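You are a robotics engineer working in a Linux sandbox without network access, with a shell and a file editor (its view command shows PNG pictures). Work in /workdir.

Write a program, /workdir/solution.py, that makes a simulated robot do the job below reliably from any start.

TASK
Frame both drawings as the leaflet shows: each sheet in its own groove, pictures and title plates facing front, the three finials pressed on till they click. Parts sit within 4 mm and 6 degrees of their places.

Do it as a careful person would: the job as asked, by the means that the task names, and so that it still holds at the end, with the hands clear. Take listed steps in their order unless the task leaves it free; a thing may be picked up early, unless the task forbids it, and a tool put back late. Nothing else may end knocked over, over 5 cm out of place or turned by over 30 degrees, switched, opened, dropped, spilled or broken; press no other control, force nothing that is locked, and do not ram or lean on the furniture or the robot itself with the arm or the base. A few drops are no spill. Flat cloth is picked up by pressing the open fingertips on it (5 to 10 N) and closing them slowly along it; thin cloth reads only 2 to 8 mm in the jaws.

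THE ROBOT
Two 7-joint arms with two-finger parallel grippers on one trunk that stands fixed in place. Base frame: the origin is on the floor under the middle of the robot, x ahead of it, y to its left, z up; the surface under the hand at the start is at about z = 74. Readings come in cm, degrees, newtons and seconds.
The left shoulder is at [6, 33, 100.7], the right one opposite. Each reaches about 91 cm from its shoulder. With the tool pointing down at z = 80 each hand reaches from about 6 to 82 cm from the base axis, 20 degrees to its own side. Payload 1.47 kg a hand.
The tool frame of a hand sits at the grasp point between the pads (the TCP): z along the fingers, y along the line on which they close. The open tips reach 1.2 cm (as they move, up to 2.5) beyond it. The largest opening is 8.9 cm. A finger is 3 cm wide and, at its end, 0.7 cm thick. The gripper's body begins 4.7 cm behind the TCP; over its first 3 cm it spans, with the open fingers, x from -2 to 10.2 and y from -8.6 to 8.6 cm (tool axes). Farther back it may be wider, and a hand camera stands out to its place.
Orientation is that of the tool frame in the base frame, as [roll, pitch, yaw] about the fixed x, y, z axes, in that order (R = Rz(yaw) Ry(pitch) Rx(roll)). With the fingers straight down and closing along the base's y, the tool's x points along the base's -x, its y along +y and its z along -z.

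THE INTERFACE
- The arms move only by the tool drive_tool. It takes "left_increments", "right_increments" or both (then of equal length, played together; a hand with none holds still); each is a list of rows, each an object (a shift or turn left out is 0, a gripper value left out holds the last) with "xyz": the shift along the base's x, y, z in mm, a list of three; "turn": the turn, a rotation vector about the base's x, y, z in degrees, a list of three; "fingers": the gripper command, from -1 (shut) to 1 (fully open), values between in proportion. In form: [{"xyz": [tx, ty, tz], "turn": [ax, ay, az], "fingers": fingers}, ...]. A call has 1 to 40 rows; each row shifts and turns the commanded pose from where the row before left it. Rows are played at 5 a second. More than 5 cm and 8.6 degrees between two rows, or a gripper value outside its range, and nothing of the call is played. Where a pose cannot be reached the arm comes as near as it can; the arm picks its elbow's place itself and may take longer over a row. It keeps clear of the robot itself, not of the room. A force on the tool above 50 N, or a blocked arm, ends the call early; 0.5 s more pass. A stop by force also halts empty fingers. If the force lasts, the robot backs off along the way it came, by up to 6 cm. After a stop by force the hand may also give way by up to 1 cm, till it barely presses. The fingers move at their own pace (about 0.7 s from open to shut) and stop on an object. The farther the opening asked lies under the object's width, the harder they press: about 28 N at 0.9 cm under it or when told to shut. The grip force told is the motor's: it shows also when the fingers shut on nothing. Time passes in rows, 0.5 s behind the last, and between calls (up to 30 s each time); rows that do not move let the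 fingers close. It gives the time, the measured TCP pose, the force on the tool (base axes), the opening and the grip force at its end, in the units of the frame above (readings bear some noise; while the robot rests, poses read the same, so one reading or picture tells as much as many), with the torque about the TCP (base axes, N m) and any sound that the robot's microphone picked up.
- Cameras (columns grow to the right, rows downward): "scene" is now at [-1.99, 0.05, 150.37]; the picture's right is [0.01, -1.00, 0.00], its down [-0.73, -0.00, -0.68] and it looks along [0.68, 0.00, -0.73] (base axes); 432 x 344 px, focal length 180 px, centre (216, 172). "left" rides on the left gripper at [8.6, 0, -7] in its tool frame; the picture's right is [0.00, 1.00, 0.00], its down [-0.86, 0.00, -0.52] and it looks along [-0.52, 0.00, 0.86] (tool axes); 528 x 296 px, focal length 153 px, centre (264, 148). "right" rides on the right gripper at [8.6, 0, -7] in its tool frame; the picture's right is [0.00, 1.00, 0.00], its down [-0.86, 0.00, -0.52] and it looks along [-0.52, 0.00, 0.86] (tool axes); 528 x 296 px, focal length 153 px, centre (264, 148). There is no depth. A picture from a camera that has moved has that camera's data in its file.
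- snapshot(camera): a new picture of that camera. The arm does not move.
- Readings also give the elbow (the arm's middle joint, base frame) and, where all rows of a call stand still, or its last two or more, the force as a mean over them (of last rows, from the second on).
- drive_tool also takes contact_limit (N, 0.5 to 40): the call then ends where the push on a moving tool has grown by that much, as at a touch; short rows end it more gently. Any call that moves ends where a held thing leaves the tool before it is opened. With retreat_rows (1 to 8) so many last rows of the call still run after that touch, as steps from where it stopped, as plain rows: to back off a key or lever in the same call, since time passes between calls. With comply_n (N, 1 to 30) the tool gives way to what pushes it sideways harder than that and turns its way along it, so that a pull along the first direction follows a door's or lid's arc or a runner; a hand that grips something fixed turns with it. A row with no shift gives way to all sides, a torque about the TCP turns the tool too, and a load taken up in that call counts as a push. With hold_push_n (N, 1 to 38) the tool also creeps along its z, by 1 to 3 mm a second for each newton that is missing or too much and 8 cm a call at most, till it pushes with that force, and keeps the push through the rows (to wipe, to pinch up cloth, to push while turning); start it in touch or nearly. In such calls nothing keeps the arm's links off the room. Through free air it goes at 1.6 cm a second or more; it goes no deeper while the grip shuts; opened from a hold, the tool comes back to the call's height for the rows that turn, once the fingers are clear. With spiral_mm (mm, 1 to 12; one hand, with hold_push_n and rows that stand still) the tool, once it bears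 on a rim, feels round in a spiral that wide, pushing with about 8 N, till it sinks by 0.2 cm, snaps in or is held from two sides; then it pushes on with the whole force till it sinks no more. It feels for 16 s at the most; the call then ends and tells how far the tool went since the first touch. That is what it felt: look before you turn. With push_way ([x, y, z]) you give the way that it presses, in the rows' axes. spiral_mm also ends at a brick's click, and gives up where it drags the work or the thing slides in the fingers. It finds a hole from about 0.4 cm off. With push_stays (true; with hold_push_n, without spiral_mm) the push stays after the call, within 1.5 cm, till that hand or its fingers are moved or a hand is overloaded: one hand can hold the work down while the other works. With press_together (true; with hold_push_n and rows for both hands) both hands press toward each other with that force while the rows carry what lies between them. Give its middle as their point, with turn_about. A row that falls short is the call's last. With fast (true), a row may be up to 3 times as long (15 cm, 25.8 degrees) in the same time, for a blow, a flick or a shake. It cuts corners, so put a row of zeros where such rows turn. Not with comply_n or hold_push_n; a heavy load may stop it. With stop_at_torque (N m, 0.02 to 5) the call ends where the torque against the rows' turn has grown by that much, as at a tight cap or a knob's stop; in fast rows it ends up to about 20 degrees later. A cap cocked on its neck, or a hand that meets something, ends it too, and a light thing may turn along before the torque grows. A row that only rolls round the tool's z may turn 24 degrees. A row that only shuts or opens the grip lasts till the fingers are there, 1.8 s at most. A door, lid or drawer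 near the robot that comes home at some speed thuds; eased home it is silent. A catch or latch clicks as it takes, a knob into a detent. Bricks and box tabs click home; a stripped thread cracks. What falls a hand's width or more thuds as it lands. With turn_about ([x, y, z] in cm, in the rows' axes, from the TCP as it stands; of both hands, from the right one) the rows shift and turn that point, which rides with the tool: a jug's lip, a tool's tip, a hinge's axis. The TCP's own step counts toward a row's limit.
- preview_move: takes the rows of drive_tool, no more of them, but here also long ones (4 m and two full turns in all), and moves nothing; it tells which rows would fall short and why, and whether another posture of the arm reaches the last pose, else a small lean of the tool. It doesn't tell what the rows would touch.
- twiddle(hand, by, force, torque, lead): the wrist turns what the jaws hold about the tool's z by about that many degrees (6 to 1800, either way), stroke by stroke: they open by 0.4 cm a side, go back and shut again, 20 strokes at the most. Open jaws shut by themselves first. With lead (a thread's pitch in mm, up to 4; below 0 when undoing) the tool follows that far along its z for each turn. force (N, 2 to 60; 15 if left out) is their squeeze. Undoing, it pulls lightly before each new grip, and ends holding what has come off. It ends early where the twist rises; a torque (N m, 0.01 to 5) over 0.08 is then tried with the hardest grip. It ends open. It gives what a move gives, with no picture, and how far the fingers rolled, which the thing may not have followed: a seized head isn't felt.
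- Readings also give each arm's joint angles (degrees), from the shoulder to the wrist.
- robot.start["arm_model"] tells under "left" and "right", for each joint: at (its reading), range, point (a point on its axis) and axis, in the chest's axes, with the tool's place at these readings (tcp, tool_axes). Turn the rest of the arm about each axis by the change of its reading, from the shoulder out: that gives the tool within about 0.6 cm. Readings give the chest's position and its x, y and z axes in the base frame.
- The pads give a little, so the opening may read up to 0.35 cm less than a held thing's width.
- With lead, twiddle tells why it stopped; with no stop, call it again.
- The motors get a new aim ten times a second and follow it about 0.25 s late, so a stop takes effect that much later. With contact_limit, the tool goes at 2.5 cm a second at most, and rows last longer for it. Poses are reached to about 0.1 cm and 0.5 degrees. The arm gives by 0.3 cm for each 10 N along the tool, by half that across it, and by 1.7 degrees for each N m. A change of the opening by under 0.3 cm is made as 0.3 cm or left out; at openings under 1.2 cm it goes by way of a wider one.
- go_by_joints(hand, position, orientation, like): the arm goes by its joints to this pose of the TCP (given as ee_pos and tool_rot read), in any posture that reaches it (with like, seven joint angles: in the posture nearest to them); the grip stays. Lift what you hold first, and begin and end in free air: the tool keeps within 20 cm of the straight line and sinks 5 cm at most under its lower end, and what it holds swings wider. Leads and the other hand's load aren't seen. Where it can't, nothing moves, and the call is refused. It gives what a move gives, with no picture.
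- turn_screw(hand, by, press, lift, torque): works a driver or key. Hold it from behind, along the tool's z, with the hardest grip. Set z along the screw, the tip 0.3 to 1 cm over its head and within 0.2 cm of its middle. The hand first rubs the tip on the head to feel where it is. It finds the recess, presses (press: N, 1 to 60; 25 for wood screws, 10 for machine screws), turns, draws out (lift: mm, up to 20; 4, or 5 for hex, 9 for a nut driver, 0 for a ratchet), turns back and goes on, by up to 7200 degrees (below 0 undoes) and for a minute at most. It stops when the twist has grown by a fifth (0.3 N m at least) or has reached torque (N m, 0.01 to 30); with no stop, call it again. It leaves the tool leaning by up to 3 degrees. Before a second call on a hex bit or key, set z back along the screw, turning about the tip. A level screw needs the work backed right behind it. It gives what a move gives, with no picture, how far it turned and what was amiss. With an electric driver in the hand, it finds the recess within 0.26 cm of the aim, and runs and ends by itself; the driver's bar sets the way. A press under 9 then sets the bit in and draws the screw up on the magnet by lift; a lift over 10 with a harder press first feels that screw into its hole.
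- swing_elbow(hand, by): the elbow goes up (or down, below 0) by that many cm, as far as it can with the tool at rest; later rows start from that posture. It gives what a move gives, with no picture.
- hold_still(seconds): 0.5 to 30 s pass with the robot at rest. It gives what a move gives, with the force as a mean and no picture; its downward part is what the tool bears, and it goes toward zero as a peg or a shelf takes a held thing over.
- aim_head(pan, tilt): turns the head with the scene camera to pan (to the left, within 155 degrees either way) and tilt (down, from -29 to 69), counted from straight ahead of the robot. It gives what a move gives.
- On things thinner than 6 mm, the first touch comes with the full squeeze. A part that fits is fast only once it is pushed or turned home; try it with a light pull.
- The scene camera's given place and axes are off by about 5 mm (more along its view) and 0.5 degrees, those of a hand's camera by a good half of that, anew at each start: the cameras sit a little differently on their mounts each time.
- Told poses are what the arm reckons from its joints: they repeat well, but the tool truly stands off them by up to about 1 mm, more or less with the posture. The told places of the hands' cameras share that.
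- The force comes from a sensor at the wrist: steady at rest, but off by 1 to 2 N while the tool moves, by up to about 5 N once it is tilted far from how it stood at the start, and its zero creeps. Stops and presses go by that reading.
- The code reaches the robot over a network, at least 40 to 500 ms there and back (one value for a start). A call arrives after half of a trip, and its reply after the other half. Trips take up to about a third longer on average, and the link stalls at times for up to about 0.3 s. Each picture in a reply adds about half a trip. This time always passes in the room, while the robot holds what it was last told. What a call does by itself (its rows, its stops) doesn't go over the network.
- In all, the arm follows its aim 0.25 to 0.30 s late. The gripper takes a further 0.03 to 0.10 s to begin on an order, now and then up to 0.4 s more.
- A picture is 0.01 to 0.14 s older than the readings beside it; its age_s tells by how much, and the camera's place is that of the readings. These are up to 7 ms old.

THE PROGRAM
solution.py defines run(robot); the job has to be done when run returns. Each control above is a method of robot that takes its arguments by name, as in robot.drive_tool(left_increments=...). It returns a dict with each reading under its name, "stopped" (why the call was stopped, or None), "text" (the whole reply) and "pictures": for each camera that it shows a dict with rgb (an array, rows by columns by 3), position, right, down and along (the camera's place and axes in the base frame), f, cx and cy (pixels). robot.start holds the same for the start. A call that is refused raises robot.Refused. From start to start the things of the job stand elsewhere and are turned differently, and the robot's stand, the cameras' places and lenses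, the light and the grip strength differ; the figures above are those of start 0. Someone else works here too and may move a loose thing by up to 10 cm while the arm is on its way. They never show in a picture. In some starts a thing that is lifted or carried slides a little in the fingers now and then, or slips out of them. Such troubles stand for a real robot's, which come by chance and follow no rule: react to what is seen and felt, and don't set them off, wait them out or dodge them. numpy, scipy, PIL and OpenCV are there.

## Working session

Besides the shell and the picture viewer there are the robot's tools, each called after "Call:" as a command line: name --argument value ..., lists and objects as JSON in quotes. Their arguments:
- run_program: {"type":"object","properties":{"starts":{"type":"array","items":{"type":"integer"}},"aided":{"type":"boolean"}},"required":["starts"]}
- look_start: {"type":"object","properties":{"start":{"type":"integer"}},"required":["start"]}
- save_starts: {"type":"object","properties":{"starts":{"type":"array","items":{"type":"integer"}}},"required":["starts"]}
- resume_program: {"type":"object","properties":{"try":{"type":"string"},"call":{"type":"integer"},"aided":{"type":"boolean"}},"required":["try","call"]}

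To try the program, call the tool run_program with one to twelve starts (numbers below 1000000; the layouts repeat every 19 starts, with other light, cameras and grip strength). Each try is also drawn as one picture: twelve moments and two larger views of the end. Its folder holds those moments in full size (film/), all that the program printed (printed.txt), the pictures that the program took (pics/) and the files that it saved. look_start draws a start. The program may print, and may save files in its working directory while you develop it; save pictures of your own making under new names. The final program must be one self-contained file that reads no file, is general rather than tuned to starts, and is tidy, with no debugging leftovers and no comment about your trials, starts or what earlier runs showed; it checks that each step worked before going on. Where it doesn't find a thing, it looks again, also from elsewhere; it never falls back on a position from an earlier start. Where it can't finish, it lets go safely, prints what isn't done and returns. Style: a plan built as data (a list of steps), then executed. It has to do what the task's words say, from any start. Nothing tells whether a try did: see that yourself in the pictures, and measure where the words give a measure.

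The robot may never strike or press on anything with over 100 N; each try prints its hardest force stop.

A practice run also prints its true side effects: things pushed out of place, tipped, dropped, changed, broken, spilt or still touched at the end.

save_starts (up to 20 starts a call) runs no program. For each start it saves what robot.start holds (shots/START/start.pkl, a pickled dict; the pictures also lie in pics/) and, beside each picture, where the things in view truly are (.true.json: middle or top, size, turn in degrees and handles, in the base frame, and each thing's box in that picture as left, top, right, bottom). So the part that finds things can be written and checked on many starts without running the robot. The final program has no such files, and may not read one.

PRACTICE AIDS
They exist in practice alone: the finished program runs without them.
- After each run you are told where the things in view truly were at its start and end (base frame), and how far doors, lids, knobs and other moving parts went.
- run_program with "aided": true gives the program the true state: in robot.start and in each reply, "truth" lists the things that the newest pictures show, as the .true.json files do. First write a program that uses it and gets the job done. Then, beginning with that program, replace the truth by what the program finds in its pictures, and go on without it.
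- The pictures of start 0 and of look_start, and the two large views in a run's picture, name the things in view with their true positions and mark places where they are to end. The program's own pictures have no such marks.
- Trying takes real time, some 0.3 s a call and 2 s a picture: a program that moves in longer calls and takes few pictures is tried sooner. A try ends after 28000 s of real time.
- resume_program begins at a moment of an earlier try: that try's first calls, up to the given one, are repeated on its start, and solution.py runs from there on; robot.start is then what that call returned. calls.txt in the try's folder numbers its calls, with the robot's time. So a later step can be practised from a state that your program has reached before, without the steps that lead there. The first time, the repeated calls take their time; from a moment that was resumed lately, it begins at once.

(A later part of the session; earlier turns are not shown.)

```bash
cd /workdir && cat src/e_hunt.py src/f_parts.py src/g_shop.py src/h_motion.py
```

```text
# ---------------------------------------------------------------------------- searching by colour

KINDRED = {"walnut": ("walnut", "board"), "board": ("walnut", "board"), "silver": ("glass", "blue", "cream")}


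class Evidence:
    """What some views say for (up to 1) and against (down to -1) a thing of one colour being at a point.
    Silver mirrors its surroundings, so it counts only where it gleams, and little speaks against it."""

    def __init__(self, views, colour, others):
        self.views, self.others, self.maps, self.mirrors = views, others, [], colour == "silver"
        for view in views:
            like = view.likeness(colour)
            screened = view.cover([thing for thing in others if thing.shape.colours[0] not in ("beech", "glass")])
            verdict = np.where(screened, like * (colour != "glass"), 2 * like - 1)
            if self.mirrors:
                verdict = 1.15 * like * view.gleam(others) - 0.15
            verdict[view.cover(others, ("paper", *KINDRED.get(colour, [colour]))) | view.cover(view.screens)] = 0
            verdict[view.beyond & COLOURS[colour].faint] = 0
            self.maps.append(verdict.astype(np.float32))

    def at(self, points):
        total, count = np.zeros(points.shape[:-1]), 0.3
        for view, verdict in zip(self.views, self.maps):
            pixels, depth = view.project(points)
            columns, rows = np.moveaxis(np.clip(pixels, 0, view.size - 1).astype(int), -1, 0)
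            said = np.where(view.shows(pixels, depth, 0), verdict[rows, columns], 0)
            total, count = total + said, count + np.abs(said)
        return total / np.maximum(count, 0.6 * min(len(self.views), 4))

    def on(self, points, poses):
        """The mean verdict on the points of a shape at each of many poses."""
        return self.at(points @ poses[:, :3, :3].transpose(0, 2, 1) + poses[:, None, :3, 3]).mean(axis=1)

    def of(self, shape, poses):
        """The verdict on a shape at each of many poses. A flat one also has to end where its colour ends."""
        return self.on(shape.filling, poses) - (0.5 * self.on(shape.halo, poses) if shape.flat else 0)

    def overlap(self, thing):
        """From 0 to 1, how well a placed shape's outline and the patch of its colour around it agree."""
        hits, faults = 0.0, 0.1
        for view, verdict in zip(self.views, self.maps):
            scale = view.focal / max(view.project(apply(thing.pose, thing.shape.middle))[1], 5.0)
            inner, edge, near = (view.cover([thing], thing.shape.colours[:1], rim) for rim in (0, 1, 2 + int(1.2 * scale)))
            hits += verdict[inner].clip(0).sum() / scale ** 2
            faults += (verdict[near & ~edge].clip(0).sum() - verdict[inner].clip(None, 0).sum()) / scale ** 2
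        return np.interp(hits / (hits + faults), (0, 1), (0.4 * self.mirrors, 1))

    def known_edges(self):
        return {view: view.probe(self.others, [], 1) for view in self.views}

    def borrowed(self, fit):
        """How much of a fit's support comes from edges that belong to the other things."""
        total = 0.0
        for view, _, pixels, normals, weight in fit.matches:
            known = self.known_edges[view]
            if known is not None:
                steps = pixels[:, None] - known.pixels
                same = (np.abs((steps * known.normals).sum(axis=2)) < 1.5) & (np.linalg.norm(steps, axis=2) < 5)
                total += weight @ (same & (np.abs(normals @ known.normals.T) > 0.97)).any(axis=1)
        return total

    def improve(self, shape, start, spread):
        """A pose near `start` with a better verdict; `spread` is along and about the base's axes."""
        random, best = np.random.default_rng(0), start
        for scale in (1.0, 0.8, 0.6, 0.4, 0.3):
            steps = random.normal(size=(80, 6)) * spread * scale
            steps[0] = 0
            about = pose(apply(best, shape.middle))
            tries = about @ twist(steps) @ inverse(about) @ best
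            best = about @ twist(steps[np.argsort(-self.of(shape, tries))[:6]].mean(axis=0)) @ inverse(about) @ best
        return best

    def sweep(self, shape, rests, spots, count, yaws=range(0, 360, 12)):
        """The best few poses of a shape that rests in one of these ways on one of these spots."""
        poses = []
        for rest in rests:
            lowest = apply(rest, shape.corners - shape.middle)[:, 2].min()
            middles = spots - lowest * Z
            verdicts = self.at(middles[:, None] + shape.radius / 6 * np.vstack([np.eye(3)[:2], -np.eye(3)[:2]])).mean(axis=1)
            middles = middles[np.argsort(-verdicts + 1e-3 * np.random.default_rng(0).random(len(spots)))[:600]]
            for yaw in yaws:
                some = np.repeat([spin(Z, yaw) @ rest @ pose(-shape.middle)], len(middles), axis=0)
                some[:, :3, 3] += middles
                poses.append(some)
        return self.choose(shape, np.concatenate(poses), count)

    def scatter(self, shape, spots, count):
        """The best few of many poses, turned at random, that pass through places of the shape's colour over these spots."""
        random = np.random.default_rng(0)
        places = (spots[:, None] + np.arange(0.3, 20, 1.2)[:, None] * Z).reshape(-1, 3)
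        places = places[np.argsort(-self.at(places) + 0.1 * random.random(len(places)))[:400]]
        poses = twist(np.c_[random.choice(places, 8000), Rotation.random(8000, random_state=0).as_rotvec(degrees=True)])
        return self.choose(shape, poses @ twist(np.c_[-random.choice(shape.filling, 8000), np.zeros((8000, 3))]), count)

    def choose(self, shape, poses, count):
        """The best few of these poses that differ from each other."""
        poses = poses[np.argsort(-self.of(shape, poses))[:3000]]
        found = []
        while len(poses) and len(found) < count:
            found.append(poses[0])
            far = np.linalg.norm(poses[:, :3, 3] - poses[0, :3, 3], axis=1) > shape.radius / 2
            poses = poses[far | (np.einsum("nij,ij->n", poses[:, :3, :3], poses[0, :3, :3]) < 2.4)]
        return found


# ---------------------------------------------------------------------------- the parts of the frame

Hold = namedtuple("Hold", "tool width opening cost")

# alike: turns of the shape that change nothing
# rests: the ways in which it can stand or lie; stops: the ways in which it may be put down to be taken anew
# mouth: its height over its seat as it first enters; inside: the height under which it is safely in
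# play: how far it may be off in x and y as it enters
# doubt: how far it may seem to be off in the fingers: along and about the pads' level line, their normal and their steepest line
Kind = namedtuple("Kind", "name shape alike rests stops holds mouth inside play doubt", defaults=[(0.07, 0.02, 0.15, 0.1, 0.4, 0.15)])


def holds(points, closings, angles, bites, straight=-Z):
    """All ways to take a shape, as tool poses in its frame, each with what speaks against it.

    A point is (place, cost), a closing (axis, width, opening, cost) and a bite (how far the tips
    go past the point, how far the point lies off the middle of the pads, cost).
    """
    result = []
    for (point, a), (axis, width, opening, b), angle, (past, off, c), side in itertools.product(
            points, closings, angles, bites, (1, -1)):
        way = apply(spin(axis, angle), straight)
        tool = frame(point, way, np.cross(side * axis, way)) @ shift(-off, 0, past - tip_reach(width))
        result.append(Hold(tool, width, opening, a + b + c))
    return sorted(result, key=lambda hold: hold.cost)


def both_ways(*values):
    return sorted({sign * value for value in values for sign in (1, -1)})


def all_round(*rests):
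    return [spin(Z, yaw) @ rest for rest in rests for yaw in range(0, 360, 45)]


HALF_TURN = spin(Z, 180)
CORNER_BITES = [(0.75, off, 4) for off in both_ways(0.75)] + [(0.55, off, 7) for off in both_ways(0.95)]
POST_HOLDS = holds([(z * Z, cost) for z, cost in ((11.2, 0), (9.5, 4), (6.8, 8), (4.0, 12), (1.5, 16), (0.6, 20))],
                   [(Y, 3.0, 5.2, 0), (X, 2.2, 4.4, 6), (Y, 3.0, 3.9, 8), (X, 2.2, 3.1, 14)],
                   both_ways(0, 30, 45, 60, 90, 120), [(2.0, 0, 0), (0.8, 0, 3), (0.1, 0, 9)] + CORNER_BITES)
POST_RESTS = [SAME, spin(X, 90), spin(Y, 90)]
FLAT_RESTS = [spin(X, 90), SAME, spin(Y, 90)]
SHEET_CLOSINGS = [(Y, SHEET_THICKNESS, 2.2, 0), (Y, SHEET_THICKNESS, 1.4, 8), (Y, SHEET_THICKNESS, 4.4, 10)]
SHEET_BITES = [(2.5, 0, 0), (0.9, 0, 12)]
SHEET_HOLDS = holds([(SHEET_HEIGHT * Z, 0)], SHEET_CLOSINGS, both_ways(0, 15), [(3.0, 0, 0), (0.9, 0, 14), (0.5, 0, 28)])
SHEET_HOLDS += holds([(0 * Z, 10)], SHEET_CLOSINGS, (150, 180, 210), SHEET_BITES)
for flank in (1, -1):
    SHEET_HOLDS += (holds([((5.2 * flank, 0, 13.5), 20)], SHEET_CLOSINGS, flank * np.array([0, 40, 90]), [(3.2, 0, 0), (2.0, 0, 6)])
                    + holds([((5.4 * flank, 0, 6.75), 10)], SHEET_CLOSINGS, flank * np.array([60, 90, 120]), SHEET_BITES)
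                    + holds([((5.2 * flank, 0, 0), 20)], SHEET_CLOSINGS, flank * np.array([90, 140, 180]), [(2.5, 0, 0)]))
SHEET_HOLDS.sort(key=lambda hold: hold.cost)
SHEET_STOPS = all_round(*[spin(X, -55) @ spin(Y, angle) for angle in (0, 90, 180, 270)])
PLATE_ENDS = [(X, 5.6, 7.0, 0), (X, 5.6, 6.4, 8)]
PLATE_HOLDS = (holds([(0.9 * Z, 0)], PLATE_ENDS, both_ways(0, 16, 22, 30, 40),
                     [(past, off, cost) for past, cost in ((0.55, 0), (0.4, 3)) for off in both_ways(0, 0.5)])
               + holds([(1.3 * Z, 20)], PLATE_ENDS, both_ways(30, 38, 45, 55), [(0, off, 0) for off in both_ways(1.5)])
               + holds([(-0.5 * Z, 20)], PLATE_ENDS, both_ways(125, 135, 142, 150), [(0, off, 0) for off in both_ways(1.5)])
               + holds([(0.4 * Z, 10)], PLATE_ENDS, both_ways(60, 90, 120, 135, 150), [(0, off, 0) for off in both_ways(0, 1.2, 1.5)])
               + holds([((x, 0, 0.4), 30) for x in both_ways(0, 2)], [(Z, 2.8, 4.2, 0)], range(0, 360, 45),
                       [(0, off, 0) for off in both_ways(0, 1.5)], X))
PLATE_HOLDS.sort(key=lambda hold: hold.cost)
FINIAL_HOLDS = holds([(2.14 * Z, 0)], [(Y, 1.9, 3.7, 0), (Y, 1.9, 2.8, 8)], both_ways(0, 30, 45, 60, 90),
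                     [(1.7, 0, 0), (0.7, 0, 3)] + CORNER_BITES)
RAIL_HOLDS = holds([((x, 0, 0.6), abs(x) * 3) for x in both_ways(0, 4)], [(Y, 3.2, 5.2, 0), (Y, 3.2, 4.2, 8)],
                   both_ways(0, 20), [(1.15, 0, 0), (0.35, 0, 12)])


def post_kind(name, alike):
    stops = all_round(SAME, spin(Y, 90), spin(Y, -90), spin(X, 90))
    return Kind(name, POST, alike, POST_RESTS, stops, POST_HOLDS, 1.5, 0.95, (0.15, 0.15))


def sheet_kind(name, shape, alike):
    return Kind(name, shape, alike, FLAT_RESTS, SHEET_STOPS, SHEET_HOLDS, POST_HEIGHT, 9.0, (0.2, 0.14))


def plate_kind(colour):
    return Kind("plate", title_plate(colour), [SAME], FLAT_RESTS, all_round(spin(X, -90), SAME), PLATE_HOLDS, 1.0, 0.65,
                (0.13, 0.11), (0.03, 0.1, 0.15, 0.1, 0.4, 0.8))


END_POST, MIDDLE_POST = post_kind("end post", [SAME]), post_kind("middle post", [SAME, HALF_TURN])
BACKING, PANE = sheet_kind("backing", sheet("board"), [SAME]), sheet_kind("pane", sheet("glass"), [SAME])
POT, LEAF = sheet_kind("drawing", sheet("cream"), [SAME]), sheet_kind("drawing", sheet("blue"), [SAME])
MOUNT = sheet_kind("mount", window_mount(), [SAME])
TOP_RAIL = Kind("rail", RAIL, [SAME, HALF_TURN], [SAME, spin(X, 90)], all_round(SAME)[:4], RAIL_HOLDS,
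                PIN_HEIGHT, 1.3, (0.12, 0.12))
KNOB = Kind("finial", FINIAL, [spin(Z, a) for a in range(0, 360, 15)], [SAME, spin(Y, 85)],
            [SAME] + all_round(spin(Y, 85)), FINIAL_HOLDS, PIN_HEIGHT - RAIL_THICKNESS, 0.55, (0.12, 0.12))
SIGNS = {"left": 1, "right": -1}


class Part(Body):
    """A part with its home in the rack of one side and its seat on the plinth."""

    def __init__(self, name, kind, side, home, seat):
        super().__init__(name, kind.shape)
        self.kind, self.side, self.home, self.seat = kind, side, home, seat
        self.last_seen = self.gripped = self.doubt = self.carry = self.picture = None
        self.folds, self.slide = np.empty((0, 3)), 0.0
        self.strayed = self.put_off = False

    @property
    def held(self):
        return isinstance(self.carrier, Hand)

    @property
    def faced(self):
        """Whether it can be seen which is its front."""
        return self.picture is not None or self.kind.name == "plate"

    def take_up(self, carry, place, aside=0.12, turned=1.0):
        """Notes that it is gripped. If it was loose, it may sit in the fingers so far aside and turned."""
        self.strayed, self.folds, self.slide = self.carrier is None, self.folds[:0], 0.0
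        self.doubt = np.maximum(self.kind.doubt, self.strayed * np.array([aside, 0, 0, 0, turned, 0]))
        self.carrier, self.carry, self.place, self.gripped = carry.hand, carry, place, place

    def lose(self):
        self.last_seen, self.place, self.carrier = self.pose, None, None


def ways_up(part, at):
    """The poses that a sheet may be taken to have; a plain one has no top."""
    return [at] if part.kind.name == "drawing" else [at, at @ shift(z=SHEET_HEIGHT) @ spin(Y, 180)]


def parts():
    """The kit, by name. In the racks all parts face the robot; the plinth's -x end is its left end."""
    kit = []

    def add(name, kind, side, home, seat, turn=0):
        home = shift(home[0], SIGNS[side] * home[1], home[2]) @ spin(Z, turn - 90)
        kit.append(Part(name, kind, side, home, pose(seat) @ spin(Z, turn)))

    top = POST_HEIGHT + RAIL_THICKNESS
    for side, sign in SIGNS.items():
        add(f"{side} post", END_POST, side, (2, -4, 0), (-sign * POST_PITCH, POST_LINE, 0), 90 - 90 * sign)
        add(f"{side} finial", KNOB, side, (-5, -4, 0), (-sign * POST_PITCH, POST_LINE, top))
        add(f"{side} title plate", plate_kind("gold" if sign > 0 else "silver"), side, (-10.5, -4, 0.2),
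            (-sign * POST_PITCH / 2, PLATE_LINE, 0))
        for groove, kind in enumerate((BACKING, POT if sign > 0 else LEAF, MOUNT, PANE)):
            add(f"{side} {kind.name}", kind, side, (SHEET_SLOTS[kind.name], 6, -1.4),
                (-sign * POST_PITCH / 2, POST_LINE + (1.5 - groove) * GROOVE_PITCH, 0))
    add("middle post", MIDDLE_POST, "left", (2, -9.8, 0), (0, POST_LINE, 0))
    add("middle finial", KNOB, "left", (-5, -9.8, 0), (0, POST_LINE, top))
    kit.append(Part("top rail", TOP_RAIL, "right", shift(0, 9.9, 0.8), shift(0, POST_LINE, POST_HEIGHT)))
    return {part.name: part for part in kit}


# ---------------------------------------------------------------------------- the workplace

RACK_TOP, PLINTH_TOP = TABLE + 1.8, TABLE + 2.4
FURNITURE = [Placed(Shape(("table", box(200, 200, -10, 0))), shift(TABLE_FRONT + 100, 0, TABLE)),
             Placed(Shape(("wall", box(20, 200, 0, 100))), shift(TABLE_BACK + 18, 0, TABLE))]


class Stand(Body):
    """A rack or the plinth, with the height of its top."""

    def __init__(self, name, shape, level):
        super().__init__(name, shape)
        self.level, self.complaints = level, 0


class Shop:
    """The robot and all that is known of the things around it."""

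    def __init__(self, robot):
        self.link = Link(robot)
        self.hands = {side: Hand(self.link, side) for side in SIGNS}
        self.cameras = {name: Camera(name) for name in ("scene", *SIGNS)}
        self.plinth, self.leaflet = Stand("plinth", PLINTH, PLINTH_TOP), Body("leaflet", LEAFLET)
        self.racks = {side: Stand(f"{side} rack", rack(sign), RACK_TOP) for side, sign in SIGNS.items()}
        self.parts, self.cloth = parts(), []

    @property
    def stands(self):
        return [*self.racks.values(), self.plinth]

    @property
    def midline(self):
        """The y of the line between the racks, which is the middle of the workplace."""
        return np.mean([body.pose[1, 3] for body in self.racks.values() if body.known] or 0)

    def things(self, *but):
        return [body.placed for body in (*self.stands, self.leaflet, *self.parts.values()) if body.known and body not in but]

    def carried_by(self, body):
        return [part for part in self.parts.values() if part.carrier is body]

    def other_hand(self, hand):
        return next(other for other in self.hands.values() if other is not hand)

    def obstacles(self, hand, *but):
        """What a hand has to keep clear of. The other hand is parked while it moves."""
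        other = self.other_hand(hand)
        return Obstacles(self.things(*but) + FURNITURE + [Placed(gripper(FULL_OPENING), other.park)] + limbs(other.chain, other.rest))

    def hands_for(self, place):
        """Both hands, the one on the side of the place first."""
        return sorted(self.hands.values(), key=lambda hand: hand.sign * (self.midline - place[1]))

    def look(self, name):
        picture = self.link.robot.snapshot(camera=name)["pictures"][name]
        screens = [Placed(gripper(round(hand.opening, 1)), hand.pose) for hand in self.hands.values()]
        screens += [arm for hand in self.hands.values() if hand.side != name for arm in limbs(hand.chain, hand.joints)]
        view = View(self.cameras[name], picture, screens)
        if view.camera.white is None:
            view.balance()
        return view

    def ground(self, spots):
        """The spots, each at the height of the table or of the rack or plinth that stands there."""
        spots = np.array(spots, float)
        spots[:, 2] = TABLE
        for body in self.stands:
            if body.known:
                spots[body.shape.distance(apply(inverse(body.pose), spots + Z)) < 0, 2] = body.pose[2, 3]
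        return spots

    def spots(self, pitch, about=None, within=None):
        """A grid over the table, or over the part of it near a place."""
        spots = corners(np.arange(TABLE_FRONT, TABLE_BACK, pitch), np.arange(-TABLE_SIDE, TABLE_SIDE, pitch), [TABLE])
        if about is not None:
            spots = spots[np.linalg.norm(spots[:, :2] - about[:2], axis=1) < within]
        return self.ground(spots)


# ---------------------------------------------------------------------------- getting about

CEILING, ROOM, SLIDE = 116.0, 1.8, 2.4
HAND_CAMERA = pose((8.6, 0, -7)) @ spin(Y, -31) @ spin(Z, 90)


def crossings(start, goal):
    """Lists of poses that lead to the goal: turning the short way, and with a whole turn more either way."""
    yield [goal]
    for whole in sorted((-360, 360), key=lambda turn: turn * between(start, goal)[1][2]):
        shares = np.linspace(0, 1, 7)[1:]
        yield [pose(at[:3, 3], (spin(Z, whole * share) @ at)[:3, :3]) for share in shares for at in [blend(start, goal, share)]]


def routes(shop, hand, goal, opening):
    """Paths that rise, cross clear of everything and come down to the goal, each with the joints at its end."""
    load = shop.carried_by(hand)
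    obstacles = shop.obstacles(hand, *load)
    fingers = gripper(round(max(opening, hand.opening), 1))

    def clear(tool):
        return obstacles.gap(fingers, tool) > ROOM and all(
            obstacles.gap(part.shape, moved(tool @ part.place, -sag * Z)) > 0.5 * ROOM for part in load for sag in (0, SLIDE))

    start, reach = hand.aim, hand.chain.within_reach
    for leap, which in itertools.product((40, 90), range(3)):
        for height in np.arange(min(start[2, 3], goal[2, 3]), CEILING, 2.0):
            top, end = (at_height(at, max(at[2, 3], height)) for at in (start, goal))
            across = [reach(at) for at in [top] + stations(top, *list(crossings(top, end))[which])]
            if all(map(clear, across[::-1])):
                path = [reach(at) for at in stations(start, top)] + across[1:]
                path += [reach(at) for at in stations(end, goal)[:-1]] + [goal]
                joints = hand.chain.follow(path, hand.joints, leap)
                if joints is not None:
                    yield path, joints
                    break


def best_route(shop, hand, goal, opening=None, onward=()):
    """The first route that ends in a posture from which the way leads on through other poses, or None."""
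    for path, joints in routes(shop, hand, goal, opening or 0.0):
        if hand.chain.follow(map(hand.chain.within_reach, stations(goal, *onward)), joints) is not None and hand.gets_along(path):
            return path
    return None


def travel(shop, hand, goal, opening=None, onward=()):
    """Goes to a pose in free air, by way of the park where the arm's posture does not lead there."""
    park(shop, shop.other_hand(hand))
    path = best_route(shop, hand, goal, opening, onward)
    if path is None:
        park(shop, hand)
        path = best_route(shop, hand, goal, opening, onward) or best_route(shop, hand, goal, opening)
    if path is None:
        raise Trouble(f"the {hand.side} hand finds no way to {np.round(goal[:3, 3])}")
    if hand.move(*path, opening=opening, rest=1):
        raise Trouble(f"the {hand.side} hand was stopped on its way")
    way, turn = apart(hand.pose, goal)
    if way > 0.6 or turn > 2.5:
        hand.aim = hand.pose
        raise Trouble(f"the {hand.side} hand fell short of {np.round(goal[:3, 3])}")


def way_out(tool):
    """The steepest direction in the plane of the pads."""
    return unit(Z - tool[2, 1] * tool[:3, 1])


def above(shop, hand, tool, opening, way=Z):
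    """The lowest pose over a tool pose at which the gripper has room all round."""
    obstacles = shop.obstacles(hand, *shop.carried_by(hand))
    rise = next((z for z in np.arange(3.0, 20.0) if obstacles.gap(gripper(opening), moved(tool, z * way)) > ROOM + 0.2), 20.0)
    return hand.chain.within_reach(moved(tool, rise * way))


def park(shop, hand):
    """Takes a hand out of the way and sets its posture right again."""
    if apart(hand.aim, hand.park)[0] > 1:
        top = at_height(hand.aim, hand.park[2, 3])
        plain = [*map(hand.chain.within_reach, stations(hand.aim, top)), pose(hand.park[:3, 3], top[:3, :3])]
        if hand.move(*(best_route(shop, hand, hand.park) or plain)) or hand.pose[2, 3] < hand.park[2, 3] - 9:
            raise Trouble(f"the {hand.side} hand does not get out of the way")
    if np.abs(hand.joints - hand.rest).max() > 20 or apart(hand.pose, hand.aim)[0] > 1:
        hand.swing_home()


def postures(hand, tool, obstacles):
    """The joint angles in which an arm comes to a pose from its park, turning one way round or the other."""
    for way in itertools.islice(crossings(hand.park, moved(tool, 10 * Z)), 2):
        path = [*map(hand.chain.within_reach, stations(hand.park, *way, pace=12, sweep=24)), tool]
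        joints = hand.chain.follow(path, hand.rest, leap=70)
        if joints is not None and (lean(tool) < 25 or min(obstacles.gap(*arm) for arm in limbs(hand.chain, joints)[1:]) > 0):
            yield joints


def discomfort(hand, tool, obstacles):
    """What speaks against the posture that a pose needs; infinite where the arm does not get there."""
    efforts = []
    for joints in postures(hand, tool, obstacles):
        efforts.append(strain(joints))
        if abs(joints[6]) < 150:
            break
    return min(efforts, default=np.inf)


def viewpoint(shop, hand, part, used, distance):
    """A tool pose from which the hand's camera sees a part well, and otherwise than from the used ones."""
    obstacles, others = shop.obstacles(hand), shop.things(part)
    points, choices = apply(part.pose, part.shape.filling), []
    for side, tilt, farther in itertools.product(range(0, 360, 30), (25, 0, -15), (0, 4, 9, 15)):
        tool = pointing_down((0, 0, 0), side, tilt)
        eye = tool @ HAND_CAMERA
        tool = moved(tool, part.middle - eye[:3, 3] - (distance + farther) * eye[:3, 2])
        if obstacles.gap(gripper(FULL_OPENING), tool) > ROOM + 0.2:
            eye = tool @ HAND_CAMERA
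            again = max([eye[:3, 2] @ (at @ HAND_CAMERA)[:3, 2] for at in used], default=0.0)
            cost = 40 * screened(eye[:3, 3], points, others).mean() + 0.8 * farther + 50 * max(again - 0.6, 0)
            cost += 12 * part.faced * max(0.55 - eye[:3, 2] @ part.pose[:3, 1], 0)
            choices.append((cost + 0.02 * apart(hand.aim, tool)[1], tool))
    best = (np.inf, None)
    for cost, tool in sorted(choices, key=lambda choice: choice[0]):
        if cost > best[0]:
            break
        best = min(best, (cost + discomfort(hand, tool, obstacles), tool), key=lambda choice: choice[0])
    return best[1]


Grasp = namedtuple("Grasp", "cost tool")
Carry = namedtuple("Carry", "cost hand hold take leave stopover lift", defaults=[None] * 6)
RISES = (0.0, 1.5, 3.0, 5.0, 8.0, 12.0)
MOST_LEAN = 62


class Stance:
    """A part at one pose, and how well a hand can hold it there.

    It may be let go `slack` above that pose, and has to be held just so from `mouth` above it.
    """

    def __init__(self, shop, hand, part, at, slack=0.0, mouth=0.0):
        self.hand, self.part, self.at, self.mouth, self.grasps = hand, part, at, mouth, {}
        self.obstacles, self.itself = shop.obstacles(hand, part), Obstacles([Placed(part.shape, at)])
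        self.floors = np.linspace(0, slack, 12 if slack else 1)

    def tools(self, hold):
        return [tool for turn in self.part.kind.alike for tool in [self.at @ turn @ hold.tool] if lean(tool) < MOST_LEAN]

    def gap(self, hold, tool):
        return min(self.obstacles.gap(gripper(opening), tool) for opening in (hold.opening, hold.width))

    def objections(self, hold, tool):
        """The cost of leaning, of turning the hand or the part round, of a grip that has failed and of cloth between the fingers."""
        pinched = np.abs(apply(inverse(tool), self.part.folds) - 0.7 * Z) < (1.7, hold.opening / 2 + 0.4, 2.1)
        turned_round = self.part.kind is not KNOB and apart(tool, self.at @ hold.tool)[1] > 90
        return (0.25 * lean(tool) + 0.03 * apart(tool, self.hand.aim)[1] + 4 * turned_round + self.part.failures(self.hand, tool)
                + 8 * np.sqrt(pinched.all(axis=1).sum()))

    def grasp(self, hold):
        """The best turn of a hold, with its cost."""
        key = (hold.tool.tobytes(), hold.opening)
        if key in self.grasps:
            return self.grasps[key]
        best = Grasp(np.inf, None)
        for cost, tool in sorted(((self.objections(hold, tool), tool) for tool in self.tools(hold)), key=lambda pair: pair[0]):
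            floor = next((z for z in self.floors if self.gap(hold, moved(tool, z * Z)) > 0.12), None) if cost < best.cost else None
            way = way_out(tool)
            if floor is None or min(self.itself.gap(gripper(hold.opening), moved(tool, z * way)) for z in RISES) < 0.05:
                continue
            gap = min(self.gap(hold, moved(tool, floor * Z + z * way)) for z in RISES[1:])
            if gap > 0.12:
                cost += 20 * max(0.6 - gap, 0) + 15 * floor / (self.floors[-1] + 0.5)
                cost += max(discomfort(self.hand, moved(tool, z * Z), self.obstacles) for z in {floor, max(floor, self.mouth)})
                best = min(best, Grasp(cost, tool), key=lambda grasp: grasp.cost)
        return self.grasps.setdefault(key, best)


def plan_carry(start, target, limit=np.inf):
    """The best way, cheaper than the limit, to carry a part from one stance to another; or None."""
    best, (familiar, other) = None, sorted((start, target), key=lambda stance: -len(stance.grasps))
    for hold in start.part.kind.holds:
        if hold.cost < limit and other.tools(hold) and hold.cost + familiar.grasp(hold).cost < limit:
            cost = hold.cost + start.grasp(hold).cost + target.grasp(hold).cost
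            if cost < limit:
                best, limit = Carry(cost, start.hand, hold, start.grasp(hold).tool, target.grasp(hold).tool), cost
    return best
```

```bash
cd /workdir && cat src/i_find.py src/j_plinth.py
```

```text
# ---------------------------------------------------------------------------- finding parts

Sighting = namedtuple("Sighting", "pose merit")


def home_of(shop, part):
    return shop.racks[part.side].pose @ part.home


def seat_of(shop, part):
    return shop.plinth.pose @ part.seat


def about_middle(shape, turn):
    return pose(shape.middle) @ turn @ pose(-shape.middle)


def underside(shape, at):
    return apply(at, shape.corners)[:, 2].min()


def settled(shop, part, at):
    """The pose, put right where the part nearly rests in one of its usual ways; else None."""
    up = at[2, :3]
    downs = [sign * rest[2, :3] for rest in part.kind.rests for sign in ((1,) if rest is SAME else (1, -1))]
    if part.kind is KNOB:
        downs = [Z, np.r_[np.sin(np.radians(85)) * unit(up[:2] + 1e-9), np.cos(np.radians(85))]]
    nearest = max(downs, key=lambda way: way @ up)
    change = about_middle(part.shape, pose(axes=Rotation.align_vectors([up], [nearest])[0].as_matrix()))
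    if np.linalg.norm(apply(change, part.shape.corners) - part.shape.corners, axis=1).max() > 0.8:
        return None
    at = at @ change
    ground = shop.ground(apply(at, part.shape.filling))[:, 2].max()
    gap = underside(part.shape, at) - ground
    return moved(at, -gap * Z) if abs(gap) < 0.7 else None


def sight(shop, part, views, evidence, start):
    """Fits a loose part to the views. Its merit, up to 1, tells how well edges and colour agree; glass needs less of both."""
    others, lever = shop.things(part), np.degrees(0.3 / part.shape.radius)
    power = 0.28 if part.kind is PANE else 0.5

    def fitted(at, spread, bonus):
        fit = fit_edges([(part.shape, SAME)], at, spread, views, others, pose(apply(at, part.shape.middle)))
        support, length = (np.array([fit.support, fit.length]) - evidence.borrowed(fit)).clip(0)
        points = apply(fit.pose, part.shape.filling)
        shown = np.mean(np.any([view.shows(*view.project(points)) & ~view.hidden(points, others) for view in views], axis=0))
        edges = support / (length + 1e-3) * support / (support + 2) * min(3 * shown, 1) * (points[:, 0].mean() < TABLE_BACK - 2)
        sunk = max(TABLE - 0.15 - underside(part.shape, fit.pose), 0)
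        return Sighting(fit.pose, bonus - 0.3 * sunk + (edges * evidence.overlap(Placed(part.shape, fit.pose))) ** power)

    free = fitted(start, [0.3] * 3 + [2 * lever] * 3, 0.0)
    rests = [settled(shop, part, at) for at in (free.pose, start)]
    resting = [fitted(at, [0.2, 0.2, 0.04, 0.2, 0.2, lever], 0.05) for at in rests if at is not None]
    return max([free] + resting, key=lambda seen: seen.merit)


def best_way_round(shop, part, views, evidence, at):
    """The best sighting near a pose, also with the part turned end for end and rolled over."""
    turns = [SAME] if at[2, 2] > 0.9 else [SAME, spin(at[2, :3] * (1, 1, 0), 180)]
    if part.shape.flat:
        turns = [SAME, spin(Y, 90)]
    rolls = [spin(Z, roll) for roll in (range(0, 180, 45) if part.shape is POST else [0])]
    starts = [at @ about_middle(part.shape, turn @ roll) for turn in turns for roll in rolls]
    return max((sight(shop, part, views, evidence, start) for start in starts), key=lambda seen: seen.merit)


def beneath(part, at):
    """Whether a lost part was last seen right over this pose, so that it may have dropped into it."""
    return part.last_seen is not None and np.linalg.norm(between(at, part.last_seen)[0][:2]) < 3 and apart(at, part.last_seen)[1] < 25


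def hunt(shop, part, views, about=None, within=None):
    """The likeliest place of a loose part in the views, on the whole table or near a spot."""
    evidence, shape = Evidence(views, part.shape.colours[0], shop.things(part)), part.shape
    spots = shop.spots(min(1.0, shape.radius / 4), about, within)
    starts = [at for rest in part.kind.rests for at in evidence.sweep(shape, [rest], spots, 2)]
    tumble = np.r_[[shape.radius / 10] * 3, 8, 8, 8]
    tumbled = evidence.sweep(shape, part.kind.rests, spots + 0.4 * shape.radius * Z, 1) + starts[::2]
    if shape.radius > 3:
        scattered = [evidence.improve(shape, at, 1.5 * tumble) for at in evidence.scatter(shape, spots, 16)]
        tumbled += evidence.choose(shape, np.array(scattered), 4)
    starts += [evidence.improve(shape, evidence.improve(shape, start, tumble), tumble / 2) for start in tumbled]
    starts += [at for at in (home_of(shop, part), seat_of(shop, part)) if beneath(part, at)]
    best = max((sight(shop, part, views, evidence, start) for start in starts), key=lambda seen: seen.merit)
    return max(best, best_way_round(shop, part, views, evidence, best.pose), key=lambda seen: seen.merit)


def presence(shop, part, views, at):
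    """How well the views show the part at a pose: above 0.45 if it is there."""
    others = shop.things(part)
    fit = fit_edges([(part.shape, SAME)], at, [0.08, 0.08, 0.05, 1.2, 0.3, 0.5], views, others)
    if COLOURS[part.shape.colours[0]].faint:
        return fit.share + 0.15
    return fit.share + 0.2 * Evidence(views, part.shape.colours[0], others).on(part.shape.filling, fit.pose[None])[0]


def pieces_of(shop, body):
    return [(body.shape, SAME)] + [(part.shape, part.place) for part in shop.carried_by(body) if part.kind is not PANE]


def refit(shop, body, views, start, spread, about=None, focus=np.inf):
    """Fits a rack or the plinth, with all that stands in it."""
    return fit_edges(pieces_of(shop, body), start, spread, views, shop.things(body, *shop.carried_by(body)), about, focus)


def find_stand(shop, body, views, spots, yaws):
    """Looks for a rack or the plinth on these spots of the table; tells whether it is there."""
    evidence = Evidence(views, body.shape.colours[0], shop.things(body, *shop.carried_by(body)))
    top, starts = body.level, []
    for found in evidence.sweep(body.shape, [SAME], spots, 3, yaws):
        if body is shop.plinth:
            found = evidence.improve(body.shape, levelled(found, top), np.array([1, 1, 0, 0, 0, 4]))
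            starts += [found, found @ HALF_TURN]
        else:
            starts += [levelled(found, top) @ shift(x, y) for x in (-2, 0, 2) for y in (-2, 0, 2)]
    fits = [refit(shop, body, views, start, [1, 1, 0.1, 0.1, 0.1, 3]) for start in starts]
    fit = max(fits, key=lambda fit: fit.support * fit.share)
    if body.known:
        kept = refit(shop, body, views, body.pose, [0.2, 0.2, 0.1, 0.1, 0.1, 0.5])
        if kept.support * kept.share > 0.85 * fit.support * fit.share:
            return True
    if fit.share > 0.55:
        body.put(levelled(fit.pose, top))
        body.complaints = 0
    return fit.share > 0.55


def find_stands(shop):
    """Finds racks and plinth with the scene camera, turning the head where one does not show."""
    missing = shop.stands
    for aim in (None, (0, 55), (20, 50), (-20, 50)):
        if aim is not None:
            shop.link.call("aim_head", pan=aim[0], tilt=aim[1])
        views, spots = [shop.look("scene")], shop.spots(1.0)
        spots[:, 2] = TABLE
        for body in list(missing):
            sign = next((SIGNS[side] for side, one in shop.racks.items() if one is body), 0)
            if find_stand(shop, body, views, spots[sign * spots[:, 1] >= 10 * abs(sign)], (0,) if sign else range(0, 180, 12)):
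                missing.remove(body)
        if not missing:
            return views[0]
    raise Trouble(f"the {missing[0].name} is not to be seen")


def anchor(shop, body, view, spot):
    """Puts a rack or the plinth where a close view has it, most exactly near a spot. Raises if it has been moved."""
    start = levelled(body.pose, body.level)
    about = pose(spot, start[:3, :3])
    fit = refit(shop, body, [view], start, [0.2, 0.2, 0.015, 0.04, 0.04, 0.6], about)
    if fit.length < 25:
        return fit
    if fit.share < 0.56:
        wide = refit(shop, body, [view], start, [0.8, 0.8, 0.015, 0.04, 0.04, 3.0], about)
        fit = wide if wide.share > fit.share + 0.08 else fit
    if fit.share < 0.52 - 0.08 * body.complaints:
        body.complaints += 1
        raise Trouble(f"the {body.name} is not where it was")
    body.put(refit(shop, body, [view], fit.pose, [0.15, 0.15, 0.05, 0.15, 0.15, 0.3], about, focus=8).pose)
    return fit


def stripes(view, others, at):
    """How strongly the +x face of a post at this pose shows grooves; None where the view does not tell."""
    across = np.arange(-2, 2, 0.1) * GROOVE_PITCH
    points = apply(at, corners([1.1], across, np.arange(1.5, 12.6, 1.0))).reshape(len(across), -1, 3)
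    pixels, depth = view.project(points)
    seen = view.shows(pixels, depth).all(axis=0) & ~view.hidden(points[::13].reshape(-1, 3), others).reshape(4, -1).any(axis=0)
    seen &= unit(view.pose[:3, 3] - points[20, 5]) @ at[:3, 0] > 0.3
    seen &= np.linalg.norm(pixels[-1] - pixels[0], axis=1) > 11
    if seen.sum() < 3:
        return None
    lightness = view.sample(view.tints[0], pixels[:, seen])
    lightness -= np.polynomial.polynomial.polyvander(across, 1) @ np.polynomial.polynomial.polyfit(across, lightness, 1)
    return float(np.abs((lightness * np.exp(2j * np.pi * across / GROOVE_PITCH)[:, None]).mean()))


def grooves_turned(shop, part, views):
    """Whether an end post has its grooves on the other side than thought; None where the views do not tell."""
    faces = [[stripes(view, shop.things(part), part.pose @ turn) for view in views] for turn in (SAME, HALF_TURN)]
    front, back = (max((value for value in face if value is not None), default=None) for face in faces)
    if front is not None and back is not None:
        return back > front
    if front is not None or back is not None:
        return front < 0.025 if back is None else back > 0.025
    return None


def ink(shop, part, views, at):
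    """How much darker than its paper the front of a drawing at this pose is, on a grid; NaN where no view shows it."""
    points = apply(at, corners(np.linspace(-4.2, 4.2, 15), [-SHEET_THICKNESS / 2], np.linspace(2, 12, 18)))
    total, count = np.zeros(len(points)), np.zeros(len(points))
    for view in views:
        pixels, depth = view.project(points)
        seen = view.shows(pixels, depth) & ~view.hidden(points, shop.things(part))
        if unit(points.mean(axis=0) - view.pose[:3, 3]) @ at[:3, 1] > 0.35 and seen.mean() > 0.5:
            lightness = view.sample(cv2.GaussianBlur(view.tints[0], (0, 0), 0.3 * view.focal / depth.mean()), pixels)
            total, count = total + seen * (np.median(lightness[seen]) - lightness), count + seen
    return total / np.where(count > 0, count, np.nan)


def lettering(shop, part, views, at):
    """For each view of the front of a plate at this pose, how much more it ripples where its title is than below that."""
    rows = np.r_[np.linspace(0.65, 1.25, 4), np.linspace(-0.45, 0.15, 4)]
    points = apply(at, corners(np.linspace(-2.3, 2.3, 38), [-0.15], rows))
    for view in views:
        pixels, depth = view.project(points)
        seen = view.shows(pixels, depth) & ~view.hidden(points, shop.things(part))
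        if unit(points.mean(axis=0) - view.pose[:3, 3]) @ at[:3, 1] > 0.4 and view.focal > 3.5 * depth.mean() and seen.mean() > 0.8:
            lightness = view.sample(view.tints[0], pixels).reshape(-1, len(rows))
            ripple = np.median(np.abs(lightness - cv2.GaussianBlur(lightness, (1, 19), 3)), axis=0)
            yield ripple[:4].mean() - ripple[4:].mean()


def resemblance(shop, part, views, at):
    """From -0.5 to 0.5, how well the views show the part's picture or title at this pose; 0 if they do not tell."""
    if part.picture is None:
        told = [*lettering(shop, part, views, at)]
        return np.clip(np.mean(told) / 0.02 - 0.17, -0.5, 0.5) if told else 0.0
    both = np.array([part.picture, ink(shop, part, views, at)])
    both = both[:, ~np.isnan(both).any(axis=0)]
    if both.shape[1] < 80:
        return 0.0
    (learnt, shared), (_, seen) = np.cov(both)
    return shared / np.sqrt(learnt * max(seen, 0.2 * learnt)) - 0.5


def right_way_round(shop, part, views, at, before):
    """Of the poses with the same outline, the one that is turned least from before, unless its face says otherwise.
    A plain sheet, or the rail, has its top at its higher end."""
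    def merit(turned):
        told = resemblance(shop, part, views, turned) if part.faced else turned[2, 2]
        return told - 0.0005 * apart(turned, before)[1]

    turns = [SAME] + [about_middle(part.shape, spin(axis, 180)) for axis in (X, Y, Z) if part.shape.flat or part.kind is TOP_RAIL]
    return max((at @ turn for turn in turns), key=merit)


def lodge(shop, part):
    """Where a loose part stands just as in its home or its seat, it is taken to be there.
    A plate may lean too far in its slot, so it is not taken to be seated."""
    places = [(shop.racks[part.side], part.home)] + [(shop.plinth, part.seat)] * (part.kind.name != "plate")
    for (carrier, place), turn in itertools.product(places, part.kind.alike):
        there = carrier.pose @ place @ turn
        tilt = np.degrees(np.arccos(min(there[:3, 2] @ part.pose[:3, 2], 1)))
        if np.linalg.norm(apply(there, part.shape.middle) - part.middle) < 0.4 and tilt < 6 and apart(there, part.pose)[1] < 15:
            part.put(there, carrier)


def folds_near(shop, part, views):
    """Points beside a part that the cloth on the table may take up."""
    outline = apply(part.pose, part.shape.corners)
    low, high = outline.min(axis=0) - 3, outline.max(axis=0) + 3
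    points = corners(np.arange(low[0], high[0], 0.6), np.arange(low[1], high[1], 0.6), TABLE + np.arange(0.2, 5, 0.6))
    points = points[part.shape.distance(apply(inverse(part.pose), points)) > 0]
    return points[Evidence(views, "cloth", shop.things()).at(points) > 0.6]


def recheck_stands(shop, views, spot):
    """A rack or the plinth near a spot may have been nudged."""
    for body in shop.stands:
        if body.shape.distance(apply(inverse(body.pose), spot)) < 12:
            start = levelled(body.pose, body.level)
            fit = refit(shop, body, views, start, [0.4, 0.4, 0.015, 0.04, 0.04, 1.2])
            if fit.share > 0.55 and fit.length > 100:
                body.put(fit.pose)


def inspect(shop, part):
    """Looks at a loose part from several sides and notes how it lies; tells whether it was there."""
    hand, used = shop.hands_for(part.middle)[0], []
    views = overview(shop, hand, part.middle, (0, 45)) if part.kind.name == "plate" else []
    for count in range(1, 6):
        tool = viewpoint(shop, hand, part, used, 15 + 0.8 * part.shape.radius)
        if tool is None:
            break
        used.append(tool)
        try:
            travel(shop, hand, tool, FULL_OPENING)
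        except Trouble:
            continue
        views.append(shop.look(hand.side))
        if count >= 2 and len(views) >= 2:
            recheck_stands(shop, views, part.middle)
            evidence = Evidence(views, part.shape.colours[0], shop.things(part))
            seen = best_way_round(shop, part, views, evidence, part.pose)
            if seen.merit < 0.72:
                seen = max(seen, hunt(shop, part, views, part.middle, 13), key=lambda one: one.merit)
            if seen.merit > 0.5:
                part.put(right_way_round(shop, part, views, seen.pose, part.pose))
                turned_over = grooves_turned(shop, part, views) if part.kind is END_POST else False
                if turned_over:
                    part.put(part.pose @ HALF_TURN)
                unread = part.faced and part.pose[2, 1] < 0.7 and resemblance(shop, part, views, part.pose) == 0
                if turned_over is not None and seen.merit > 0.8 - 0.05 * count and not (unread and count < 5):
                    part.folds = folds_near(shop, part, views)
                    lodge(shop, part)
                    return True
    return False


def overview(shop, hand, spot, sides=(0, 45, 90)):
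    """Views of the table around a spot, from above and from aslant."""
    views = []
    for side in sides:
        tilt = 25 * max(1 - abs(side) / 75, 0)
        back = heading(side * hand.sign) * (2.5 - side / 14) - 9.5 * X
        goal = hand.chain.within_reach(pointing_down(np.r_[spot[:2], 100.0] + back, side * hand.sign, tilt))
        try:
            travel(shop, hand, above(shop, hand, moved(goal, -3 * Z), FULL_OPENING), FULL_OPENING)
            views.append(shop.look(hand.side))
        except Trouble:
            continue
    return views


def survey(shop):
    """Finds the racks, the plinth and the parts, and learns how the cameras sit on their mounts."""
    for hand in shop.hands.values():
        hand.swing_home()
    for part in shop.parts.values():
        part.place, part.carrier = part.home, shop.racks[part.side]
    scene, views = find_stands(shop), {}
    for side, hand in shop.hands.items():
        views[side] = [shop.look(side)] + overview(shop, hand, shop.racks[side].pose[:3, 3], (90, 45, 0, -60))
        park(shop, hand)
        if len(views[side]) < 4:
            raise Trouble(f"the {side} rack could not be looked over")
        learn_mount(shop, views[side][1:], [shop.racks[side], shop.plinth])
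    learn_mount(shop, [scene], shop.stands, trusted=True)
    shop.leaflet.put(shift(max(body.middle[0] for body in shop.racks.values()) + 15.7, shop.midline, TABLE) @ spin(Y, 30) @ spin(Z, -90))
    spots = shop.spots(2.0) + Z
    blue = Evidence([scene] + views["left"] + views["right"], "cloth", shop.things()).at(spots) > 0.6
    shop.cloth = [Placed(TUFT, pose(spot)) for spot in spots[blue]]
    gone = [part for part in shop.parts.values() if presence(shop, part, views[part.side][1:], part.pose) < 0.45]
    for part in shop.parts.values():
        if part in gone:
            part.lose()
        elif part.kind.name == "drawing":
            part.picture = ink(shop, part, [scene], part.pose)
    for part in gone:
        seen = hunt(shop, part, views[part.side], part.last_seen[:3, 3], 14 + 2.5 * part.shape.radius)
        if seen.merit > 0.45:
            part.put(seen.pose)


def learn_mount(shop, views, bodies, trusted=False):
    """Calibrates the camera of these views on racks and plinth, whose places improve too unless they are trusted."""
    rough = [1.0, 1.0, 0.3, 0.3, 0.3, 1.5]
    for spread in (rough, [0.25, 0.25, 0.2, 0.3, 0.3, 0.5], [0.1, 0.1, 0.1, 0.15, 0.15, 0.15]):
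        sightings = []
        for body in bodies:
            others = shop.things(body)
            pieces = pieces_of(shop, body) if spread is rough else [(body.shape, SAME)]
            fits = [fit_edges(pieces, body.pose, spread, [view], others) for view in views]
            matches = [match for fit in fits if fit.share > 0.45 for match in fit.matches]
            sightings.append((body.pose, ARM_DOUBT if trusted else ON_TABLE, matches))
        for body, at in zip(bodies, calibrate(views[0].camera, sightings)):
            if not trusted:
                body.put(at)


# ---------------------------------------------------------------------------- sliding things over the table

class Floor:
    """The room that a body has when it is slid over the table or over a rack. Room taken up by cloth counts
    only by the share `firmness`. A state is the place of the body's middle and how far it has turned."""

    ORIGIN, FINE, CELL = np.array([0.0, -80.0]), 4, np.array([1.5, 1.5, 10.0])

    def __init__(self, shop, body, rack=None, firmness=None):
        self.start, self.middle = body.pose, body.middle[:2]
        table = corners((TABLE_FRONT, TABLE_BACK + (6 if rack else 1)), (shop.midline - SAFE_SIDE, TABLE_SIDE), [TABLE])
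        self.map = self.distances(table, shop.things(body, rack))
        if firmness:
            cloth = self.distances(table, shop.cloth)
            self.map = np.minimum(self.map, np.maximum(cloth, 1 + firmness * (cloth - 1)))
        self.footing = self.distances(apply(rack.pose, rack.shape.corners) if rack else table) - 1.5 * bool(rack)
        outline = apply(body.pose, body.shape.corners)[:, :2] - self.middle
        outline = outline[ConvexHull(outline).vertices] @ (1, 1j)
        self.outline = np.concatenate([np.linspace(a, b, 1 + int(abs(b - a) / 1.5)) for a, b in zip(outline, np.roll(outline, 1))])
        self.units = np.array([1, 1, np.radians(body.shape.radius / 2)])

    def cells(self, points):
        return np.round((points[..., :2] - self.ORIGIN) * self.FINE).astype(np.int32).clip(0, (100 * self.FINE - 1, 160 * self.FINE - 1))

    def distances(self, field, things=()):
        """How far each cell lies inside a field and away from the things in it."""
        free = np.zeros((160 * self.FINE, 100 * self.FINE), np.uint8)
        for points, value in [(field, 1)] + [(apply(at, shape.corners), 0) for shape, at in things]:
            cv2.fillConvexPoly(free, cv2.convexHull(self.cells(points)), value)
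        return (cv2.distanceTransform(free, cv2.DIST_L2, 5) - cv2.distanceTransform(1 - free, cv2.DIST_L2, 5)) / self.FINE

    def room(self, states):
        points = (states[..., :2] @ (1, 1j))[..., None] + np.exp(1j * np.radians(states[..., 2:])) * self.outline
        cells, middles = self.cells(np.stack([points.real, points.imag], axis=-1)), self.cells(states)
        return np.minimum(self.map[cells[..., 1], cells[..., 0]].min(axis=-1), self.footing[middles[..., 1], middles[..., 0]])

    def pose(self, state):
        return shift(*state[:2]) @ spin(Z, state[2]) @ shift(*-self.middle) @ self.start

    def state(self, at):
        change = at @ inverse(self.start)
        return np.r_[apply(change, np.r_[self.middle, 0])[:2], bearing(change[:3, 0])]

    def courses(self, goals):
        """For each state that can be reached, cheapest first: its cost and the poses on the way to it."""
        home = np.r_[self.middle, 0]
        low = np.r_[((15, -TABLE_SIDE) - self.middle) // self.CELL[:2], -27].astype(int)
        steps = np.moveaxis(np.indices((48, int(2 * TABLE_SIDE / self.CELL[1]) + 2, 55)), 0, -1)
        states = home + (steps + low) * self.CELL
        rooms = np.array([self.room(layer) for layer in states])
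        least = min(self.room(home) - 0.5, 0.3)
        tolls = np.where(rooms > least, 1 + 3 * (2 - rooms).clip(0) ** 2, np.inf).ravel()
        nodes = np.arange(rooms.size).reshape(rooms.shape)
        pairs = [(np.delete(nodes, -1, axis).ravel(), np.delete(nodes, 0, axis).ravel()) for axis in range(3)]
        costs = np.concatenate([(tolls[a] + tolls[b]) / 2 * size for (a, b), size in zip(pairs, self.CELL * self.units)])
        graph = sparse.csr_matrix((costs, np.concatenate(pairs, axis=1)), shape=(rooms.size,) * 2)
        totals, before = dijkstra(graph, directed=False, indices=nodes[tuple(-low)], return_predecessors=True)
        goals = [goal + (0, 0, whole) for goal in goals for whole in (-360, 0, 360) if abs(goal[2] + whole) < 270]
        ends = [nodes[tuple((np.round((goal - home) / self.CELL).astype(int) - low).clip(0, np.array(nodes.shape) - 1))] for goal in goals]
        for node, goal in sorted(zip(ends, goals), key=lambda pair: totals[pair[0]]):
            if np.isfinite(totals[node]):
                chain = [node]
                while before[chain[-1]] >= 0:
                    chain.append(before[chain[-1]])
                yield totals[node], self.straightened(np.vstack([states.reshape(-1, 3)[chain[::-1]], goal]))

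    def straightened(self, states):
        rooms, first, poses = self.room(states), 0, [self.start]
        while first < len(states) - 1:
            for last in range(len(states) - 1, first, -1):
                line = np.linspace(states[first], states[last], 2 + int(np.linalg.norm((states[last] - states[first]) * self.units)))
                if self.room(line).mean() > min(rooms[first:last + 1].mean(), 2.0) - 0.3 and (
                        self.room(line).min() > min(rooms[first:last + 1].min(), 1.5) - 0.2):
                    break
            poses += map(self.pose, line[1:])
            first = last
        return poses


Shove = namedtuple("Shove", "cost hand hold course", defaults=[None] * 3)


def best_shove(shop, body, course, holds, limit=np.inf):
    """The hand and the hold by which a body is slid the farthest along a course in comfort."""
    best = Shove(limit)
    marks = sorted({*range(0, len(course), 3), len(course) - 1})
    for hand in shop.hands.values():
        obstacles, standing = shop.obstacles(hand, body), Obstacles(shop.things(body, *shop.stands) + shop.cloth)
        for hold in sorted(holds, key=lambda hold: hold.cost):
            tools, fingers = [at @ hold.tool for at in course], gripper(hold.opening)
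            cost = hold.cost + 0.01 * np.dot(apart(tools[0], hand.park), (10, 1)) + 2 * body.failures(hand, tools[0])
            if cost > best.cost or min(obstacles.gap(fingers, moved(tools[0], z * Z)) for z in (0.5, 3, 6)) < 0.4:
                continue
            cost += 15 * max(1.2 - standing.gap(fingers, tools[0]), 0)
            for joints in postures(hand, tools[0], obstacles):
                worst = strain(joints)
                for mark in marks[1:]:
                    joints = hand.chain.follow([tools[mark]], joints)
                    if joints is None or obstacles.gap(fingers, moved(tools[mark], 0.5 * Z)) < 0.4 or cost + worst > best.cost:
                        break
                    worst = max(worst, strain(joints))
                    total = cost + worst + (10 + 40 * (1 - mark / marks[-1]) if mark < marks[-1] else 0)
                    best = min(best, Shove(total, hand, hold, course[:mark + 1]), key=lambda shove: shove.cost)
    return best


def socket_holds():
    """Ways to pinch the plinth between its front and a socket, with the corner of one fingertip in the socket."""
    result = []
    for socket, tilt, side in itertools.product((0, -1, 1), (30, -30), (1, -1)):
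        way = apply(spin(Y, tilt), -Z)
        corner = (socket * POST_PITCH - 0.32 * np.sign(way[0]), -2.08, -0.42)
        tool = frame(corner, way, side * X)
        result.append(Hold(tool @ shift(1.5 * np.sign(tool[2, 0]), 0, -tip_reach(6.2)), 5.05, 6.2, 8 * abs(socket) + 2 * (tool[2, 0] < 0)))
    return result


def shove_plinth(shop, hand, hold, course):
    plinth = shop.plinth
    travel(shop, hand, above(shop, hand, course[0] @ hold.tool, hold.opening), hold.opening, [at @ hold.tool for at in course[::4]])
    anchor(shop, plinth, shop.look(hand.side), apply(course[0] @ hold.tool, 2 * Z))
    error = inverse(course[0]) @ levelled(plinth.pose, PLINTH_TOP)
    tools = [at @ blend(error, SAME, min(i / 6, 1)) @ hold.tool for i, at in enumerate(course)]
    hand.move(moved(tools[0], 1.0 * Z))
    hand.move(tools[0], pace=0.25, contact_limit=3)
    gripped = hand.pose[2, 3] < tools[0][2, 3] + 0.2
    if gripped:
        hand.fingers(0)
        gripped = abs(hand.opening - hold.width) < 0.4
        if gripped:
            with contextlib.suppress(Slipped):
                hand.move(*tools[1:], pace=0.4, contact_limit=25)
            plinth.put(levelled(hand.pose @ inverse(hold.tool), PLINTH_TOP))
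        hand.fingers(hold.opening)
    hand.nudge(7 * Z, rest=1)
    if not gripped:
        raise Trouble("the plinth could not be gripped")
    anchor(shop, plinth, shop.look(hand.side), plinth.middle)


def bring_plinth(shop):
    """Slides the plinth to where both hands work well, with its front to the robot."""
    nearest = min(body.middle[0] for body in shop.racks.values())
    place = shift(np.clip(nearest - 10, 48, 54), shop.midline, PLINTH_TOP) @ spin(Z, -90)
    for _ in range(8):
        shop.plinth.put(levelled(shop.plinth.pose, PLINTH_TOP))
        way, turn = apart(shop.plinth.pose, place)
        if way < 3.5 and turn < 8 and abs(shop.plinth.pose[1, 3] - place[1, 3]) < 1.5:
            return
        floor = Floor(shop, shop.plinth)
        _, course = next(floor.courses([floor.state(moved(place, x * X)) for x in (0, -1.5, -3)]), (None, None))
        shove = course and best_shove(shop, shop.plinth, course, socket_holds())
        if not shove or shove.hand is None:
            raise Trouble("the plinth is hemmed in")
        shove_plinth(shop, *shove[1:])
    raise Trouble("the plinth does not come to its place")
```

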